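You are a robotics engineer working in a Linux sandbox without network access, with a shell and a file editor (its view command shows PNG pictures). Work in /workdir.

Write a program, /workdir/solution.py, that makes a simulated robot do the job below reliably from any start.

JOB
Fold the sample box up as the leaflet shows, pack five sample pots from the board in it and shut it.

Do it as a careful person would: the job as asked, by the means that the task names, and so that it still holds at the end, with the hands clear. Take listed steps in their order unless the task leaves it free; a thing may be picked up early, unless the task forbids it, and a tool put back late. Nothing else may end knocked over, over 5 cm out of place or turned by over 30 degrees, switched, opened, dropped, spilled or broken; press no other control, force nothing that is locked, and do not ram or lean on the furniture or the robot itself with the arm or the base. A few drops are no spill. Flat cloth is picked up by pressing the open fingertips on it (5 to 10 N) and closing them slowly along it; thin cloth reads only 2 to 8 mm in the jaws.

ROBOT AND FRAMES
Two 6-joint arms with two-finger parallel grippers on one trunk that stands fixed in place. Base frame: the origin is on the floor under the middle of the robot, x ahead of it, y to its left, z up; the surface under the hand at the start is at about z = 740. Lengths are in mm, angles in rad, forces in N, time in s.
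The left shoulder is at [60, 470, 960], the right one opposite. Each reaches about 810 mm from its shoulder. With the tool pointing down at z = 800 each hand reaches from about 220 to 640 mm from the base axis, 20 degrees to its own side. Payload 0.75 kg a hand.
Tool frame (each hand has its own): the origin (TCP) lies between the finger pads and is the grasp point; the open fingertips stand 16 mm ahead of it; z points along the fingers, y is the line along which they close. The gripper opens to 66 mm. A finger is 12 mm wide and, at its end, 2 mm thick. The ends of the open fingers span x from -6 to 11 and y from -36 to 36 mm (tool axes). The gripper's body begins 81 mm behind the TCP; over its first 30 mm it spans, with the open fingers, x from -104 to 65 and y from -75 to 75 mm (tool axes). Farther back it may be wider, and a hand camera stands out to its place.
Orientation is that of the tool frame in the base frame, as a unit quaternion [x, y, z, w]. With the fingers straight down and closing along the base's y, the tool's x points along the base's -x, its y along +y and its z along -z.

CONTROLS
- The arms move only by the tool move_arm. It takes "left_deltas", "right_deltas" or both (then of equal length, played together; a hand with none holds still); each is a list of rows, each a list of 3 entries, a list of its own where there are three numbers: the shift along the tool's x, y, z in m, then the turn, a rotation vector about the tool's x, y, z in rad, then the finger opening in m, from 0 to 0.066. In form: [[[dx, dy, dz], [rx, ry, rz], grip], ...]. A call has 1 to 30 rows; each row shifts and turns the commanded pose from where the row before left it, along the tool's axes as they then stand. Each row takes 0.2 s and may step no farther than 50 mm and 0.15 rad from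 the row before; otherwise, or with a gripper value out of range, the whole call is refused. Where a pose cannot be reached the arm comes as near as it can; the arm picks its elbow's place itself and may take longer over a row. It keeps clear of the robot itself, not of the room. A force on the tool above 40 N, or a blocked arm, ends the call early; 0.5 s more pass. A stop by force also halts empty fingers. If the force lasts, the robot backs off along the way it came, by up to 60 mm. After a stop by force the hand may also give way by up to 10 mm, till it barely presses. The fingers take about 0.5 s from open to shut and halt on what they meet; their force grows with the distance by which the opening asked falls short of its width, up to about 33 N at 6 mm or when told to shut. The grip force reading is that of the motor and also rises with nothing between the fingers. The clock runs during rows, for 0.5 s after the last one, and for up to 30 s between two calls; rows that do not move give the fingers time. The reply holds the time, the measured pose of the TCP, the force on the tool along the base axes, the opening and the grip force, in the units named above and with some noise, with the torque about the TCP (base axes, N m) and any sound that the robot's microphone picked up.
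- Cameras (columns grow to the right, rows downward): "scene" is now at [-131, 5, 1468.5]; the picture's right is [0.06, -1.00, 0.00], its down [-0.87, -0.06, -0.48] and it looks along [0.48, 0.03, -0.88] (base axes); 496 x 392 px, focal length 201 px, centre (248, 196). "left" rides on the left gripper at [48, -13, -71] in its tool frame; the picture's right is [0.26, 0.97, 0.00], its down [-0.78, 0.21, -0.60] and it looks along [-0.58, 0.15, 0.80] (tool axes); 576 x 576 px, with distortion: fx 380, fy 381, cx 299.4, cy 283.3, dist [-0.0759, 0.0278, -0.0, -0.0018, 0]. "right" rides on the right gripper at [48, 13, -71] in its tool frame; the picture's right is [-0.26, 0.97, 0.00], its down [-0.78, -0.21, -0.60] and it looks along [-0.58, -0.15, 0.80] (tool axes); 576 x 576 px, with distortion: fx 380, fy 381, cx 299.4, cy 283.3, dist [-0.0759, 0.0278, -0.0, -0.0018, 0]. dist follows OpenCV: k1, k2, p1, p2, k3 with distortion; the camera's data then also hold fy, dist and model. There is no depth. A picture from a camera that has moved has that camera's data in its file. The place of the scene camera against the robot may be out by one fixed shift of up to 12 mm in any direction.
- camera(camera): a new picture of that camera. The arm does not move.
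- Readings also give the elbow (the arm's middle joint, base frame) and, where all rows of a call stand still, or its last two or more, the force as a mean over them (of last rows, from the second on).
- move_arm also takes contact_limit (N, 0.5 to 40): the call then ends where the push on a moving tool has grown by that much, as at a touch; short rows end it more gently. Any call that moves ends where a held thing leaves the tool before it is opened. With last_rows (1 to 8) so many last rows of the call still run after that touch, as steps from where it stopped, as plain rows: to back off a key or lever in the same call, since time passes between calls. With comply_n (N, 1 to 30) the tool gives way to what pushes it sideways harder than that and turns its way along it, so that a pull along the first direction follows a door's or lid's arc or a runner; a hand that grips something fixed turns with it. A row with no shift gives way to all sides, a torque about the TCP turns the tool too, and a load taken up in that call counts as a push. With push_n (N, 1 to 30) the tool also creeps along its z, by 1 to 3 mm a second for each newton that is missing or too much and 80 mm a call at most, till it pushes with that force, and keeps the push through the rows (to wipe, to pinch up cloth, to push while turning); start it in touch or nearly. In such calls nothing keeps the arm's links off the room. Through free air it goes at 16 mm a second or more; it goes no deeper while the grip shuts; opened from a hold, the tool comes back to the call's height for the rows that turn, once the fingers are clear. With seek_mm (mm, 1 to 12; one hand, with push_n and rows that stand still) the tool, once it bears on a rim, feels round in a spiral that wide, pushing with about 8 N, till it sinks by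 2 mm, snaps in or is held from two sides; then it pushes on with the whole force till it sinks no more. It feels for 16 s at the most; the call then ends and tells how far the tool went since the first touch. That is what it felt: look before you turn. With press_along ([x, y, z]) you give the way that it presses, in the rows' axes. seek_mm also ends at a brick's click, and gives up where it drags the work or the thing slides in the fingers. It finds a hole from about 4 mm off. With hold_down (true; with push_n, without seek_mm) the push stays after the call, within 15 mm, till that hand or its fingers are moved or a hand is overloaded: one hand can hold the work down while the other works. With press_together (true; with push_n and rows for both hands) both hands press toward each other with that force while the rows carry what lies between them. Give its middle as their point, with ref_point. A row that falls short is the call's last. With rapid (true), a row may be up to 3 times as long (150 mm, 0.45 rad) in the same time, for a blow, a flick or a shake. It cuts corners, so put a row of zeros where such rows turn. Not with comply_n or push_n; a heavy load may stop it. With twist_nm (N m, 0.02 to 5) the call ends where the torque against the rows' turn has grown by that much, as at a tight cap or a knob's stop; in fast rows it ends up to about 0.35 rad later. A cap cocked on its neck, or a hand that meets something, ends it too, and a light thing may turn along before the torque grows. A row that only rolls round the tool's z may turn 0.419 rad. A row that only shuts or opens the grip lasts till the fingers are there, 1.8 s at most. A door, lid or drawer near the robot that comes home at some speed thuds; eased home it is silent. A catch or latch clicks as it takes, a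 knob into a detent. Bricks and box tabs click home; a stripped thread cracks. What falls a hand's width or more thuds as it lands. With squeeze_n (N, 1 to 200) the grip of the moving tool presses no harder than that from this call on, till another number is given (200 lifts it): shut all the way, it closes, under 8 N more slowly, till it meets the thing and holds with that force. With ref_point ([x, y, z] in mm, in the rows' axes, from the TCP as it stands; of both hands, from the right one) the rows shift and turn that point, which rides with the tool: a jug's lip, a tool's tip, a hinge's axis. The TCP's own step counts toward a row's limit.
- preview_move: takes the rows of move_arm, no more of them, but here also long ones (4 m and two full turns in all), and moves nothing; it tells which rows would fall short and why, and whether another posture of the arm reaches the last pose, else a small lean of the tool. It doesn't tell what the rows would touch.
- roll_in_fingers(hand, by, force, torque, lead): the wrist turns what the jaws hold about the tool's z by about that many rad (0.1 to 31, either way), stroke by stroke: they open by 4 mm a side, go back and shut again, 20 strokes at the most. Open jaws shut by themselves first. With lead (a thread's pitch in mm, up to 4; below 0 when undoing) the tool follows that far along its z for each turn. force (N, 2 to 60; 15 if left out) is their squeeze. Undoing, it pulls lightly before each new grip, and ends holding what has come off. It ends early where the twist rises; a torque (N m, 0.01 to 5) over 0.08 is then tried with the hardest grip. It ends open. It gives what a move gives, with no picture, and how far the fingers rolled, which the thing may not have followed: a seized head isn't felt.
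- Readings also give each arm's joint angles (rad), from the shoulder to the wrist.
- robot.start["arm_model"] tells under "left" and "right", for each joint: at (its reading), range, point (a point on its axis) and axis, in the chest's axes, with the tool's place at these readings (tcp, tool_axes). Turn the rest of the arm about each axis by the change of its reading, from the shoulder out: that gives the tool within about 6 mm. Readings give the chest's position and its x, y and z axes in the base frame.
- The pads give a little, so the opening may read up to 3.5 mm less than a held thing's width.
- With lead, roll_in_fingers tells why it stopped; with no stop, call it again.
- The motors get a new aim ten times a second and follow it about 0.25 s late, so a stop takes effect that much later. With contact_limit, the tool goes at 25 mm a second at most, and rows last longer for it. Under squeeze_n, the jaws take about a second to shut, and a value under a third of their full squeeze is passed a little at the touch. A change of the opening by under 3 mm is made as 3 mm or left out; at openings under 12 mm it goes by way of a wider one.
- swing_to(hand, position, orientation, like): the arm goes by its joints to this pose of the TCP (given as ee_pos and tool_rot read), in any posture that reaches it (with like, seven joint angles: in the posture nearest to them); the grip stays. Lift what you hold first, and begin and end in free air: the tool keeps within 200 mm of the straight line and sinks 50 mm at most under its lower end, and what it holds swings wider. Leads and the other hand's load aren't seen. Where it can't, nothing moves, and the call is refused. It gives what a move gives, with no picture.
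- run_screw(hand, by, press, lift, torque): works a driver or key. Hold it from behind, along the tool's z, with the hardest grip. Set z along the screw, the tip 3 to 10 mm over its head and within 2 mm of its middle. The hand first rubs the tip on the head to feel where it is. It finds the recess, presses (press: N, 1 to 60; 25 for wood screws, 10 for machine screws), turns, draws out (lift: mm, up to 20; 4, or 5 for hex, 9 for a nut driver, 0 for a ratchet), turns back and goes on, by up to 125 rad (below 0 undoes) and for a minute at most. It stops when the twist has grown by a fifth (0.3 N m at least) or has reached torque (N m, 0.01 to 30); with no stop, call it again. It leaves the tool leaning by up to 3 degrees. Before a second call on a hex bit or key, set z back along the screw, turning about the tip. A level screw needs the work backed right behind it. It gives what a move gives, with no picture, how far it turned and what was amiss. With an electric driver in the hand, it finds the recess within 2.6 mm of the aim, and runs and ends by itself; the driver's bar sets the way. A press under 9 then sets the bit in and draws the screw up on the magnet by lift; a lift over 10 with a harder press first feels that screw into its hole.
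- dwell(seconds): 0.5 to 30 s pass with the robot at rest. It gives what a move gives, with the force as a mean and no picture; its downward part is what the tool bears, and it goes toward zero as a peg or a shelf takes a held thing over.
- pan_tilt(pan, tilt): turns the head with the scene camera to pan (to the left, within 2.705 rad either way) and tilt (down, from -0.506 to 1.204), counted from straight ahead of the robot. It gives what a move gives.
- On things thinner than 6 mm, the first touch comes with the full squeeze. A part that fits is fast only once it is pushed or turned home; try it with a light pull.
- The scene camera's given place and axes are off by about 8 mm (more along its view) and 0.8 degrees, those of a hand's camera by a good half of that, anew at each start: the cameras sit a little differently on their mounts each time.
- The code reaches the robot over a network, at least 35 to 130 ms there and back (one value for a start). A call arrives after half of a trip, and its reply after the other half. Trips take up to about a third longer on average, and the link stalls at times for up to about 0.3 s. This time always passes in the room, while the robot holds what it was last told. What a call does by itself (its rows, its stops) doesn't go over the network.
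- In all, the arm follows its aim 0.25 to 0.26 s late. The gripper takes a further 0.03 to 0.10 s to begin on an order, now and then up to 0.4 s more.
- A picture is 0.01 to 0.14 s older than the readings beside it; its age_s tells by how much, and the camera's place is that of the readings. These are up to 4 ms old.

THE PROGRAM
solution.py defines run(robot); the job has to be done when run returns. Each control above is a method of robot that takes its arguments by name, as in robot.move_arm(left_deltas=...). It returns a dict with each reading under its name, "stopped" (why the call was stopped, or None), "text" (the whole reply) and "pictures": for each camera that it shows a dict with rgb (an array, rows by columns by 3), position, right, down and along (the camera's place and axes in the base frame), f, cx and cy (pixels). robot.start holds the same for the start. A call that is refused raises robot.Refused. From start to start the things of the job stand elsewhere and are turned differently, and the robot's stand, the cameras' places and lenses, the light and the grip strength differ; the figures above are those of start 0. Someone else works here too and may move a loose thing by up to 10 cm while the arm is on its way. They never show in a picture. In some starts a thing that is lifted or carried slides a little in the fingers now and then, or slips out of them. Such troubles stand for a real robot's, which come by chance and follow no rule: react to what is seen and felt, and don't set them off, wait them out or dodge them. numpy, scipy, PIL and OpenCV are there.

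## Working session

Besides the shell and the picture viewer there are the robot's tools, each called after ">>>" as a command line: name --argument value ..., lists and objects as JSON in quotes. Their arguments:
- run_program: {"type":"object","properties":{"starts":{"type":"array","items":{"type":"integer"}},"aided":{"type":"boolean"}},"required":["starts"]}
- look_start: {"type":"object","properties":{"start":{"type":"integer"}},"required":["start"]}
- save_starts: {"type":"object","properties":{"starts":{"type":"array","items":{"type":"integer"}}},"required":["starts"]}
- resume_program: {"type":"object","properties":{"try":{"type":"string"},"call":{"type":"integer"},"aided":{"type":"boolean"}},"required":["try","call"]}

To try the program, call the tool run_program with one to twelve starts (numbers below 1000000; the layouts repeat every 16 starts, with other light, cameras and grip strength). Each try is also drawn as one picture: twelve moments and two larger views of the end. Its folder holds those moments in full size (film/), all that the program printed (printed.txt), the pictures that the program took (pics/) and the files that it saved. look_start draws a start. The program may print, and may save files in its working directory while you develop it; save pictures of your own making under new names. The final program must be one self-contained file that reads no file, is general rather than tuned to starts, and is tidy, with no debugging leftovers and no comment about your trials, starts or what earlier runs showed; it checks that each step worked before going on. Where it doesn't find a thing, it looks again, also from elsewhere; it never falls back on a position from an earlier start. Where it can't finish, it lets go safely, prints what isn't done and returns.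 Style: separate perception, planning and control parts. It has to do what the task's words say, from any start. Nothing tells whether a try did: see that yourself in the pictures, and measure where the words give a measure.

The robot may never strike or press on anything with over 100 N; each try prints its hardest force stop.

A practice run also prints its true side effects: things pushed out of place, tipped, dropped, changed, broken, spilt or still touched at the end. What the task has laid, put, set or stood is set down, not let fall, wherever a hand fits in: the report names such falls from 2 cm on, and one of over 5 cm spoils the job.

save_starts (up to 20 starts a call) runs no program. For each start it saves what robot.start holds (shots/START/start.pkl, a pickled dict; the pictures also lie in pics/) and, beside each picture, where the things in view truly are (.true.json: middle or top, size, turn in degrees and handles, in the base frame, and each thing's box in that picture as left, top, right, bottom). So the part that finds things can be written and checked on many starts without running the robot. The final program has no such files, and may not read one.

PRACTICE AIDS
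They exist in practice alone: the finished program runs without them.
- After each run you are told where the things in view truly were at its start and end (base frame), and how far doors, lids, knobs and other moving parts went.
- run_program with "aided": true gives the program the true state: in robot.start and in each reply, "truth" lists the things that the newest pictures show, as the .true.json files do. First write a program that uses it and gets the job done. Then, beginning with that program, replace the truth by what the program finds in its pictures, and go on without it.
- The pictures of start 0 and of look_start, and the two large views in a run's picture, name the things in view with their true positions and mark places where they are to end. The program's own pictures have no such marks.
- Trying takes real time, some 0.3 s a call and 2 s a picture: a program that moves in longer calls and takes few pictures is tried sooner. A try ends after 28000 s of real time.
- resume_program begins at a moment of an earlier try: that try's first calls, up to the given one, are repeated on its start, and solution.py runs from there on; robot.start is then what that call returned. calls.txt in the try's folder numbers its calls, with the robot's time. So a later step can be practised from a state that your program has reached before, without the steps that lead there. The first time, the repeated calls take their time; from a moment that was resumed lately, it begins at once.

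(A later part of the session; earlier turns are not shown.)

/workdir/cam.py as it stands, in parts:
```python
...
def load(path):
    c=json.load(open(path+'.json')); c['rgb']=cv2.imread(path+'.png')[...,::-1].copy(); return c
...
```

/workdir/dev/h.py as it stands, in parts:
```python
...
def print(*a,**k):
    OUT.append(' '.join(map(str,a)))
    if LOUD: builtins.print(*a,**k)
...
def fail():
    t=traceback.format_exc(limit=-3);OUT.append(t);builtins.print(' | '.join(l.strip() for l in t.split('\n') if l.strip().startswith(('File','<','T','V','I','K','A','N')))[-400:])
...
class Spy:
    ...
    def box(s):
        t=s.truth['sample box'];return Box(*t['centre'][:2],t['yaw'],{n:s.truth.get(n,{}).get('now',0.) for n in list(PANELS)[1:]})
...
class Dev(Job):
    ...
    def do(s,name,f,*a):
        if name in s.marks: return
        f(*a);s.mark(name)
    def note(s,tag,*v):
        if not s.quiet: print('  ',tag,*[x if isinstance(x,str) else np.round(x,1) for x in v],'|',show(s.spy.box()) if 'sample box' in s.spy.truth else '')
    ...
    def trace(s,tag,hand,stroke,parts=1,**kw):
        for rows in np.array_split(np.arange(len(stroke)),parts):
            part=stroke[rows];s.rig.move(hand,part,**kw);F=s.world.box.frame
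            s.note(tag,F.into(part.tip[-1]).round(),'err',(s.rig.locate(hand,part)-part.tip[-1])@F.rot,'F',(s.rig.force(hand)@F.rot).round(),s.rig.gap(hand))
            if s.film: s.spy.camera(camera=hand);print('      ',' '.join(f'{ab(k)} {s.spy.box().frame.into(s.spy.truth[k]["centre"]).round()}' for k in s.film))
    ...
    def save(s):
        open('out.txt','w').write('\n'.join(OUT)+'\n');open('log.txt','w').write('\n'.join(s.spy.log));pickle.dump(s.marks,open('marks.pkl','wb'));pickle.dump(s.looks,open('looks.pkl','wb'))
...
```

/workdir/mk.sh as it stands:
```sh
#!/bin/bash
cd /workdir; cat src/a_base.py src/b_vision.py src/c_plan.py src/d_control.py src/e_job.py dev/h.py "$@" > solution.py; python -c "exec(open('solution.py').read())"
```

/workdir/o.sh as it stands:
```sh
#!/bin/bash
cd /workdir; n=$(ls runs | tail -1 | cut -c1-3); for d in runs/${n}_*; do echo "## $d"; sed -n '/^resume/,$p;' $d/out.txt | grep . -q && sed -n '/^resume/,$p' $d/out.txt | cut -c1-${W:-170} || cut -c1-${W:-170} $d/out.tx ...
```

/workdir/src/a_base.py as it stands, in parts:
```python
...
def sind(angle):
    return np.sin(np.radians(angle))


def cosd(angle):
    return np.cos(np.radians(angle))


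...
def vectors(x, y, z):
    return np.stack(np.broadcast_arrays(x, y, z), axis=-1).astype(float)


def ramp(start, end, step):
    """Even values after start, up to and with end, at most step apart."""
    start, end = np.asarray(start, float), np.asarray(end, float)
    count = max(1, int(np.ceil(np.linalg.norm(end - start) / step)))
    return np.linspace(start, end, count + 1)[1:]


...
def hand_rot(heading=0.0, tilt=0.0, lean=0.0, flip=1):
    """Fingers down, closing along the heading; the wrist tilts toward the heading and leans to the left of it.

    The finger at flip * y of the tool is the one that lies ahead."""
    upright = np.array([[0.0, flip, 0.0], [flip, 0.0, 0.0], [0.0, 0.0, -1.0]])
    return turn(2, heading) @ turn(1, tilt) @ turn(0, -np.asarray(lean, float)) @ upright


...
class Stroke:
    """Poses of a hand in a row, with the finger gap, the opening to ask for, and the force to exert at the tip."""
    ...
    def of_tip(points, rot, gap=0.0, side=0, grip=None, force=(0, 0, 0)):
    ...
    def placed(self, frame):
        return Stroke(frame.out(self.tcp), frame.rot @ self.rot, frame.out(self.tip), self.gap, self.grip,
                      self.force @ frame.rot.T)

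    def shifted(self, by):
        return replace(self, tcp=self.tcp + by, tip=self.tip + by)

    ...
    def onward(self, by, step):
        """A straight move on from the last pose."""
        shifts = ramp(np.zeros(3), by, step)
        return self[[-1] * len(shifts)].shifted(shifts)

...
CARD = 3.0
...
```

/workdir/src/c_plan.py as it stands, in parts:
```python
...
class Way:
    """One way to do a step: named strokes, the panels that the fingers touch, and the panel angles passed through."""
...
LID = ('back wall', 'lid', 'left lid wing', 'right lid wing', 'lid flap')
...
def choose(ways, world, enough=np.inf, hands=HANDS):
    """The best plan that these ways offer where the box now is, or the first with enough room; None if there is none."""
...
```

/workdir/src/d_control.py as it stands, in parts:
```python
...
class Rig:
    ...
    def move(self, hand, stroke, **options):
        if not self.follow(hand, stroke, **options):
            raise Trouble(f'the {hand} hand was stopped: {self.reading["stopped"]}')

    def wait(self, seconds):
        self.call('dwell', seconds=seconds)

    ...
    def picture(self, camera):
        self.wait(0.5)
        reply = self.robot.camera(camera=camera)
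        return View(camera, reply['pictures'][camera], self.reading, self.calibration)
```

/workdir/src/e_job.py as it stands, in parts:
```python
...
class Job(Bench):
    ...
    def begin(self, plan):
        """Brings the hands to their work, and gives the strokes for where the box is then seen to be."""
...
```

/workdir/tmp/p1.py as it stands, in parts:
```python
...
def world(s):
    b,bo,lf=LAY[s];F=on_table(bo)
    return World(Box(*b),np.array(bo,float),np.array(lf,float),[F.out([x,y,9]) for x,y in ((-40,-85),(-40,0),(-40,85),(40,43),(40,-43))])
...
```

```bash
cd /workdir && ./o.sh
```

```text
## runs/074_start7
resume back wall 1195.7 1195.8
  carry left [377.   8. 749.] [307. 282. 743.] 16 lean 12.0 0.1s
   pot [ 0.5 -2.7  0. ] | 344,231,-27 RS:89 RFE:89 RBE:86 FW:89 WT:91 IW:88 BW:43 RLW:99 LF:63 LS:90 LFE:90 LBE:87 LLW:90
   gripped 38.4 | 344,231,-27 
   lifted 38.4 [ 1.4 -0.5 -3.4] | 344,231,-27 
   placed 38.4 [ 0.4 -1.   2.5] | 344,231,-27 
   stands [-1.  -2.9  0. ] | 344,231,-27 
== pot 22 call 487 t 1216 344,231,-27 
      [[-52.0, 25.0, 15.0], [260.0, -269.0, 21.0], [219.0, -189.0, 21.0], [304.0, -191.0, 21.0], [175.0, -268.0, 21.0]]
  carry left [453. -31. 749.] [401. 236. 743.] 12 lean 24.0 0.1s
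   pot [ 1.5 -4.4  0. ] | 344,231,-27 
   gripped 38.4 | 344,231,-27 
   lifted 38.4 [ 0.2  0.5 -2. ] | 344,231,-27 
   placed 38.4 [0.4 0.3 1.1] | 344,231,-27 
   stands [-1.2  1.1  0. ] | 344,231,-27 
== pot 23 call 498 t 1235 344,231,-27 
      [[-52.0, 25.0, 15.0], [49.0, 29.0, 15.0], [175.0, -268.0, 21.0], [304.0, -191.0, 21.0], [260.0, -269.0, 21.0]]
  carry left [380. -84. 749.] [342. 235. 743.] 12 lean 24.0 0.1s
   pot [-1.8 -2.5  0. ] | 344,231,-27 
   gripped 38.4 | 344,231,-27 
   lifted 38.4 [ 3.6 -7.4 -1.7] | 344,231,-27 
   placed 38.4 [-0.1 -0.8  1.6] | 344,231,-27 
   stands [-7.3  1.5  0. ] | 344,231,-27 
== pot 24 call 511 t 1268 344,231,-27 
      [[-52.0, 25.0, 15.0], [49.0, 29.0, 15.0], [-8.0, -1.0, 15.0], [304.0, -191.0, 21.0], [260.0, -269.0, 21.0]]
  carry right [ 454. -122.  749.] [270.   0. 740.] 15 lean 0.0 0.8s
   pot [-1.1 -2.1  0. ] | 344,231,-27 
   gripped 38.7 | 344,231,-27 
   lifted 38.7 [-0.3  0.6 -3.1] | 344,231,-27 
   placed 38.7 [1.  1.6 0.7] | 344,231,-27 
   stands [-1.4  0.4  0. ] | 344,231,-27 
== pot 25 call 523 t 1293 344,231,-27 
      [[-52.0, 25.0, 15.0], [49.0, 29.0, 15.0], [-8.0, -1.0, 15.0], [39.0, -239.0, 12.0], [304.0, -191.0, 21.0]]
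  carry left [269.   0. 740.] [283. 234. 743.] 13 lean 12.0 0.1s
   pot [ 0.2 -2.6  0. ] | 344,231,-27 
   gripped 38.1 | 344,231,-27 
   lifted 38.1 [ 0.1  0.7 -3.3] | 344,231,-27 
   placed 38.1 [ 1.3 -0.9  2.1] | 344,231,-27 
   stands [-1.8  0.1  0. ] | 344,231,-27 
== pot 26 call 536 t 1321 344,231,-27 
      [[-52.0, 25.0, 15.0], [49.0, 29.0, 15.0], [-8.0, -1.0, 15.0], [-53.0, -24.0, 15.0], [304.0, -191.0, 21.0]]
  carry right [527. -70. 749.] [270.   0. 740.] 14 lean 12.0 0.4s
   pot [ 0.6 -1.6  0. ] | 344,231,-27 
   gripped 38.4 | 344,231,-27 
   lifted 38.4 [ 0.2  0.9 -2.7] | 344,231,-27 
   placed 38.4 [0.3 1.7 1.9] | 344,231,-27 
   stands [ 0.2 -0.1  0. ] | 344,231,-27 
== pot 27 call 550 t 1354 344,231,-27 
      [[-52.0, 25.0, 15.0], [49.0, 29.0, 15.0], [-8.0, -1.0, 15.0], [-53.0, -24.0, 15.0], [41.0, -239.0, 12.0]]
  carry left [270.  -0. 740.] [377. 188. 743.] 15 lean 12.0 0.1s
   pot [ 1.8 -1.1  0. ] | 344,231,-27 
   gripped 37.8 | 344,231,-27 
   lifted 37.8 [-0.2 -0.5 -2.8] | 344,231,-27 
   placed 37.8 [ 0.6 -0.7  1.2] | 344,231,-27 
   stands [-3.9  3.8  0. ] | 344,231,-27 
== pot 28 call 563 t 1386 344,231,-27 
      [[-52.0, 25.0, 15.0], [49.0, 29.0, 15.0], [-8.0, -1.0, 15.0], [-53.0, -24.0, 15.0], [47.0, -23.0, 15.0]]
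```

```bash
cd /workdir && cat > dev/x5.py <<'E'
def lid_pt(alpha,s,off=CARD/2):
    return vectors(0,74-s*cosd(alpha)+off*sind(alpha),50.7+s*sind(alpha)+off*cosd(alpha))
def tuck_pt(alpha,phi,r):
    d=phi-alpha
    return lid_pt(alpha,138.3,0)+vectors(0,-r*cosd(d)-CARD/2*sind(d),-r*sind(d)+CARD/2*cosd(d))
def fork(rear,front,flip):
    _,y,z=np.moveaxis(np.atleast_2d(rear-front),-1,0)
    return Stroke.of_tip(rear,hand_rot(90,-np.degrees(np.arctan2(z,y)),0,flip),np.minimum(np.hypot(y,z),66),flip)
def sweep(flip):
    psi=ramp(40,90,5);al=ramp(90,30,5)
    pts=np.r_[vectors(0,[228,222,210],[100,102,105]),vectors(0,74+170*cosd(psi),1.5+170*sind(psi)),lid_pt(al,np.interp(al,[55,90],[108,121]))]
    tilt=np.r_[[15]*3,np.linspace(15,8,len(psi)),np.linspace(8,-10,len(al))]
    return Stroke.of_tip(pts,hand_rot(90,tilt,0,flip),66,flip)
def run(robot):
    j=Dev(robot);j.cheat=True;rig=j.rig;e=j.extra;hand='left'
    def first():
        ways=[]
        for flip in (1,-1):
            s=sweep(flip);ways.append(Way({'descend':s[[0]*4].shifted(vectors(0,0,[100,60,30,0])),'sweep':s},leading=LID,cost=flip*0.01))
        plan=choose(ways,j.world,hands=['left']);print(plan.merit);st=j.begin(plan);e['flip']=int(np.sign(plan.way.cost))
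        rig.move(hand,st['descend']);j.trace('sweep',hand,st['sweep'],8)
    try:
        j.do('swept',first);F=j.world.box.frame;flip=e['flip']
        al=np.array([27,24,22,20.]);j.trace('down',hand,Stroke.of_tip(lid_pt(al,108),hand_rot(90,-10,0,flip),66,flip).placed(F))
        ph=np.r_[50,ramp(50,104,5)];j.trace('fork',hand,fork(lid_pt(20,108),tuck_pt(20,ph,28),flip).placed(F),4,squeeze_n=25)
        al=np.array([18,16,15.]);j.trace('in',hand,fork(lid_pt(al,108),tuck_pt(al,104,28),flip).placed(F),3)
        al=np.array([13,11,9,7.]);j.trace('on',hand,fork(lid_pt(al,108),vectors(0,-61,59),flip).placed(F),2)
        al=np.array([7,5,3,1,0,-1.]);s=Stroke.of_tip(lid_pt(al,108),hand_rot(90,8,0,flip),50,flip).placed(F);j.trace('shut',hand,s,3)
        j.trace('off',hand,s.onward(40*Z,5),2);rig.wait(10);j.note('after');rig.picture(hand)
    except Exception: fail()
    finally: j.save()
E
./mk.sh dev/x5.py
```

```text
(no output)
```

>>> resume_program --try "074_start7" --call 563 --aided true

```text
start 7: the program ran to its end; ended at 1414 s after 22 calls; force stops 1, the hardest at 48 N; side effects: sample box lid is still touched; sample box flap is still touched; picture: runs/075_start7/film.png
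truly, at the start (base frame, mm): sample box middle [404.0, 277.0, 741.0], turned -96.0 degrees; sample pot middle [378.0, 3.0, 761.0], turned -148.0 degrees; sample box inside top [405.0, 277.0, 743.0], turned -96.0 degrees; sample pot middle [453.0, -127.0, 761.0], turned -97.0 degrees; sample pot middle [453.0, -37.0, 761.0], turned -114.0 degrees; sample pot middle [528.0, -77.0, 761.0], turned -80.0 degrees; sample pot middle [378.0, -87.0, 761.0], turned -131.0 degrees; sample box front wall middle [305.0, 288.0, 741.0], turned to -0.0 degrees (shut 90.0, open 0.0); sample box wall top middle [278.0, 291.0, 741.0], turned to -0.0 degrees (shut 90.0, open 0.0); sample box right side middle [389.0, 151.0, 741.0], turned to 0.0 degrees (shut 90.0, open 0.0); sample box inner wall middle [251.0, 294.0, 741.0], turned to -0.0 degrees (shut 90.0, open 0.0); sample box right front ear middle [290.0, 163.0, 741.0], turned to -0.0 degrees (shut 90.0, open 0.0); sample box back wall middle [502.0, 266.0, 741.0], turned to -0.0 degrees (shut 90.0, open 0.0); sample box left side middle [418.0, 402.0, 741.0], turned to 0.0 degrees (shut 90.0, open 0.0); sample box left front ear middle [318.0, 413.0, 741.0], turned to -0.0 degrees (shut 90.0, open 0.0); sample box right back ear middle [487.0, 140.0, 741.0], turned to 0.0 degrees (shut 90.0, open 0.0)
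truly, at the end (base frame, mm): sample box middle [341.0, 221.0, 741.0], turned -27.0 degrees; sample pot middle [306.0, 267.0, 755.0], turned 123.0 degrees; sample box inside top [342.0, 222.0, 743.0], turned -27.0 degrees; sample pot middle [398.0, 224.0, 755.0], turned -53.0 degrees; sample pot middle [335.0, 224.0, 755.0], turned 64.0 degrees; sample pot middle [284.0, 224.0, 755.0], turned -112.0 degrees; sample pot middle [373.0, 179.0, 755.0], turned -123.0 degrees; sample box lid flap middle [315.0, 170.0, 849.0], turned to 63.4 degrees (shut 90.0, open 0.0); sample box wall top middle [309.0, 157.0, 790.0], turned to 90.9 degrees (shut 90.0, open 0.0); sample box lid middle [350.0, 239.0, 825.0], turned to 66.2 degrees (shut 90.0, open 0.0); sample box inner wall middle [310.0, 161.0, 766.0], turned to 88.2 degrees (shut 90.0, open 0.0); sample box front wall middle [307.0, 155.0, 766.0], turned to 89.4 degrees (shut 90.0, open 0.0); sample box right lid wing middle [428.0, 186.0, 811.0], turned to 98.5 degrees (shut 90.0, open 0.0); sample box right front ear middle [374.0, 125.0, 766.0], turned to 89.6 degrees (shut 90.0, open 0.0); sample box left lid wing middle [258.0, 272.0, 810.0], turned to 90.0 degrees (shut 90.0, open 0.0); sample box left side middle [250.0, 267.0, 766.0], turned to 89.7 degrees (shut 90.0, open 0.0)
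truly, parts that move: sample box front wall turns from 90 (shut) to 0 (open) degrees: -0 at the start, -0 to 89.4 on the way, 89.4 at the end; sample box wall top turns from 90 (shut) to 0 (open) degrees: -0 at the start, -0 to 91 on the way, 90.9 at the end; sample box right side turns from 90 (shut) to 0 (open) degrees: 0 at the start, 0 to 89.4 on the way, 89.4 at the end; sample box inner wall turns from 90 (shut) to 0 (open) degrees: -0 at the start, -0 to 88.2 on the way, 88.2 at the end; sample box right front ear turns from 90 (shut) to 0 (open) degrees: -0 at the start, -0 to 89.6 on the way, 89.6 at the end; sample box back wall turns from 90 (shut) to 0 (open) degrees: -0 at the start, -0 to 90.5 on the way, 90.5 at the end; sample box left side turns from 90 (shut) to 0 (open) degrees: 0 at the start, 0 to 89.7 on the way, 89.7 at the end; sample box left front ear turns from 90 (shut) to 0 (open) degrees: -0 at the start, -0 to -0 on the way, -0 at the end
Traceback (most recent call last): | File "solution.py", line 2258, in run | File "solution.py", line 2199, in trace | File "solution.py", line 1782, in move | <run_path>.Trouble: the left hand was stopped: stopped in row 2 (left hand): the force on the tool passed its limit at 48 N (the readings are from after the stop); the commanded pose is now the measured one
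```

```bash
cd /workdir && ./o.sh
```

```text
## runs/075_start7
resume pot 28 1385.9 1385.9
19.99
   fit 566 l 0 0.71 [-4.3  3.7  0.4] 
   sweep [  0. 194. 122.] err [-1.4 -0.3  0.2] F [ 5.  1. -2.] 65.9 | 344,231,-27 RS:89 RFE:90 RBE:86 FW:89 WT:91 IW:88 BW:48 RLW:99 LF:63 LS:90 LFE:90 LBE:87 LLW:90
   sweep [  0. 159. 149.] err [-0.2 -0.1 -0.1] F [ 4.  1. -1.] 65.9 | 344,231,-27 BW:60 LID:2
   sweep [  0. 118. 166.] err [-1.5 -0.1  0.4] F [ 4.  0. -1.] 65.9 | 344,231,-27 RBE:88 BW:73 LID:4 LBE:88
   sweep [ -0.  74. 172.] err [-2.7  1.  -0.2] F [-1.  1. -2.] 65.9 | 344,231,-27 BW:87 LID:5
   sweep [ -0.  46. 163.] err [0.6 0.7 0.9] F [1. 0. 3.] 65.9 | 340,221,-27 RBE:90 BW:90 LID:9
   sweep [  0.  20. 147.] err [-0.1  0.6  0.9] F [-4.  2.  1.] 65.9 | 340,221,-27 LID:24
   sweep [ -0.  -1. 128.] err [0.5 1.  2. ] F [-3.  2.  3.] 65.9 | 340,221,-27 LID:40
   sweep [  0. -19. 106.] err [0.2 1.6 3.2] F [-6.  3.  6.] 66.0 | 340,221,-27 LID:55 LF:60
== swept call 575 t 1402 340,221,-27 
   down [  0. -27.  89.] err [ 0.6  6.7 15.7] F [-11.   3.  31.] 66.0 | 340,221,-27 LID:58 LF:58
   fork [  0. -27.  89.] err [ 1.1  2.  17.6] F [-12.   3.  32.] 66.0 | 340,221,-27 LID:55
   fork [  0. -27.  89.] err [1.2 0.8 8.1] F [-5.  2. 16.] 66.0 | 341,221,-27 LID:68
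   fork [  0. -27.  89.] err [ 1.2 -0.7  5.6] F [-5.  1. 10.] 62.4 | 341,221,-27 LF:69
   fork [  0. -27.  89.] err [1.4 0.2 5.3] F [-5.  1. 10.] 57.3 | 341,221,-27 LF:82
   in [  0. -28.  86.] err [1.3 0.2 6.4] F [-4.  2. 10.] 57.0 | 341,221,-27 LID:69
   in [ -0. -29.  82.] err [ 1.4 -0.1  7.2] F [-3.  2. 10.] 57.0 | 341,221,-27 
   in [ -0. -30.  80.] err [ 1.4 -0.2  7. ] F [-5.  2. 11.] 57.0 | 341,221,-27 LID:72
   on [  0. -32.  73.] err [ 1.4 -5.6 11.6] F [ 2. -5. 12.] 64.0 | 341,221,-27 LF:65
      583 move_arm l [319.7 175.9 828.5] F[-3.  4. 11.] g57.0 1
      584 move_arm l [318.2 172.5 831.4] F[-1. -5. 12.] g64.0 2
      585 move_arm l [321.8 179.5 848.4] F[-3.  3. 10.] g64.6 2
   STOP 585 move_arm stopped in row 2 (left hand): the force on the tool passed its limit at 48 N (the readings
Traceback (most recent call last):
  File "solution.py", line 2258, in run
    al=np.array([13,11,9,7.]);j.trace('on',hand,fork(lid_pt(al,108),vectors(0,-61,59),flip).placed(F),2)
                              ~~~~~~~^^^^^^^^^^^^^^^^^^^^^^^^^^^^^^^^^^^^^^^^^^^^^^^^^^^^^^^^^^^^^^^^^^^
  File "solution.py", line 2199, in trace
    part=stroke[rows];s.rig.move(hand,part,**kw);F=s.world.box.frame
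                      ~~~~~~~~~~^^^^^^^^^^^^^^^^
  File "solution.py", line 1782, in move
    raise Trouble(f'the {hand} hand was stopped: {self.reading["stopped"]}')
<run_path>.Trouble: the left hand was stopped: stopped in row 2 (left hand): the force on the tool passed its limit at 48 N (the readings are from after the stop); the co
```

View /workdir/runs/075_start7/film.png

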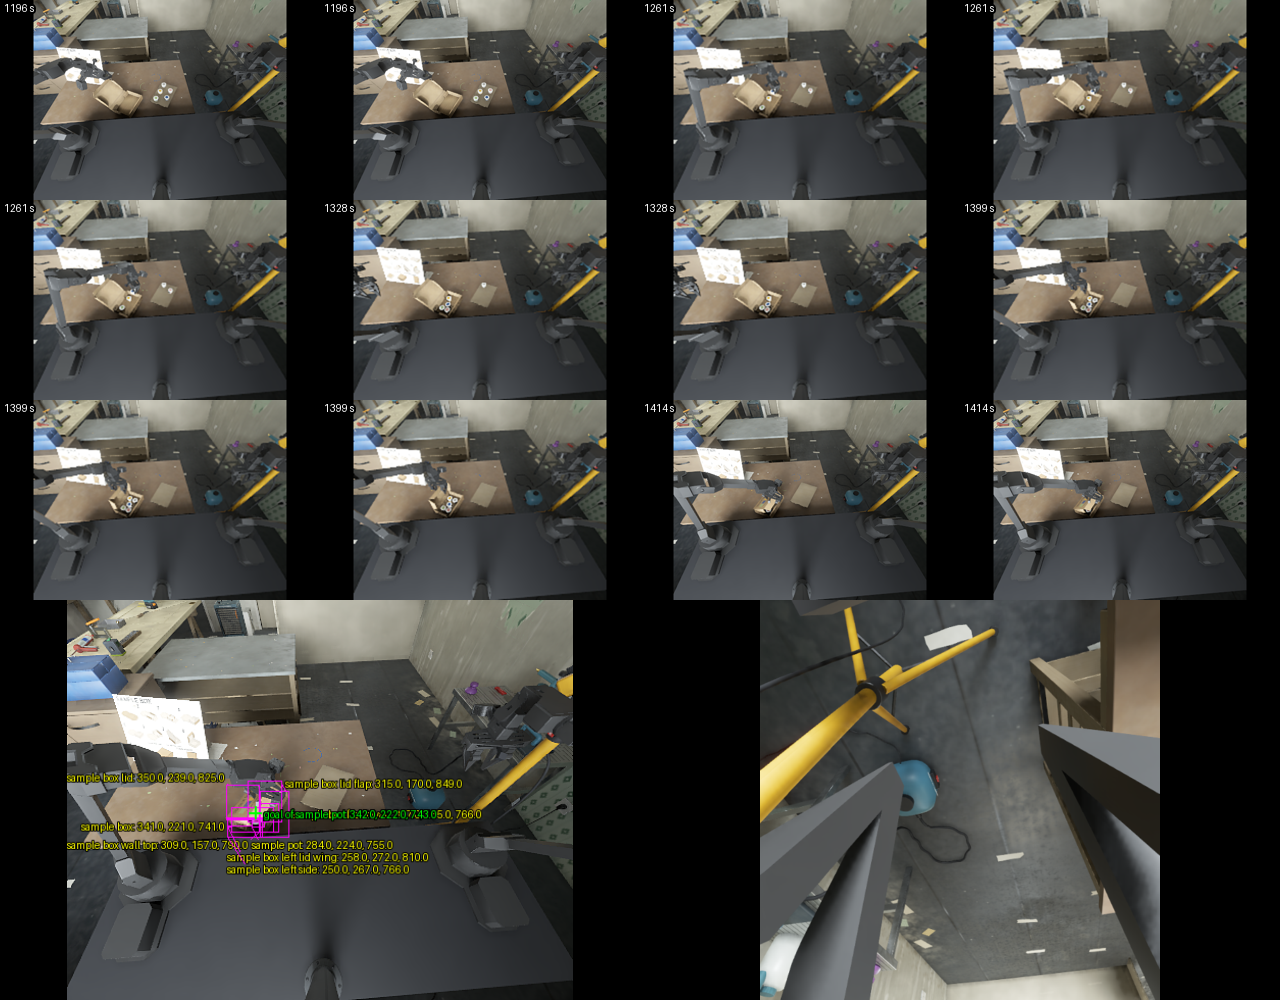

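```bash
cd /workdir && tail -14 runs/075_start7/log.txt; python - <<'E'
import json,glob
t=json.load(open(sorted(glob.glob('shots/7/pics/*scene.true.json')+glob.glob('shots/7/*scene.true.json'))[0]))
for x in (t if isinstance(t,list) else t.get('things',t)):
    if 'wing' in x['name'] or 'lid' in x['name'] or x['name'] in('sample box',) or 'side' in x['name'] or 'back' in x['name']: print({k:v for k,v in x.items() if k!='box'})
E
```

```text
572 move_arm l [352.7 239.8 923.1] F[ 1. -0.  3.] g65.9 3
573 move_arm l [339.7 215.7 904.1] F[-2.  4.  1.] g65.9 3
574 move_arm l [329.5 195.  883.7] F[-2.  3.  3.] g65.9 3
575 move_arm l [320.9 178.8 859.2] F[-4.  5.  6.] g66.2 3
576 move_arm l [319.6 175.6 853.8] F[-9.  8. 31.] g66.6 4
577 move_arm l [321.2 177.7 858.2] F[-9.  8. 32.] g66.6 3
578 move_arm l [320.9 177.1 845.7] F[-4.  4. 16.] g66.2 3
579 move_arm l [320.5 176.9 840.5] F[-4.  3. 10.] g62.4 3
580 move_arm l [321.6 179.2 838. ] F[-4.  3. 10.] g57.3 3
581 move_arm l [320.8 177.9 834.6] F[-3.  3. 10.] g57.0 1
582 move_arm l [320.1 176.5 830.8] F[-2.  3. 10.] g57.0 1
583 move_arm l [319.7 175.9 828.5] F[-3.  4. 11.] g57.0 1
584 move_arm l [318.2 172.5 831.4] F[-1. -5. 12.] g64.0 2
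585 move_arm l [321.8 179.5 848.4] F[-3.  3. 10.] g64.6 2{'name': 'sample box', 'centre': [404.0, 277.0, 741.0], 'size': [203.0, 148.0, 3.0], 'yaw': -96.0, 'tilt': 0, 'foot_top_z': [740.0, 743.0]}
{'name': 'sample box inside', 'top': [405.0, 277.0, 743.0], 'size': [176.0, 111.0], 'yaw': -96.0}
{'name': 'sample box right side', 'centre': [389.0, 151.0, 741.0], 'moves': 'turns', 'axis': [-0.99, 0.11, 0.0], 'pivot': [392.0, 176.0, 741.0], 'now': 0.0, 'shut_open': [90.0, 0.0]}
{'name': 'sample box back wall', 'centre': [502.0, 266.0, 741.0], 'moves': 'turns', 'axis': [-0.11, -0.99, 0.0], 'pivot': [477.0, 268.0, 741.0], 'now': -0.0, 'shut_open': [90.0, 0.0]}
{'name': 'sample box left side', 'centre': [418.0, 402.0, 741.0], 'moves': 'turns', 'axis': [0.99, -0.11, 0.0], 'pivot': [415.0, 378.0, 741.0], 'now': 0.0, 'shut_open': [90.0, 0.0]}
{'name': 'sample box right back ear', 'centre': [487.0, 140.0, 741.0], 'handles': [[508.0, 142.0, 741.0]], 'moves': 'turns', 'axis': [-0.11, -0.99, 0.0], 'pivot': [460.0, 143.0, 741.0], 'now': 0.0, 'shut_open': [90.0, 0.0]}
```

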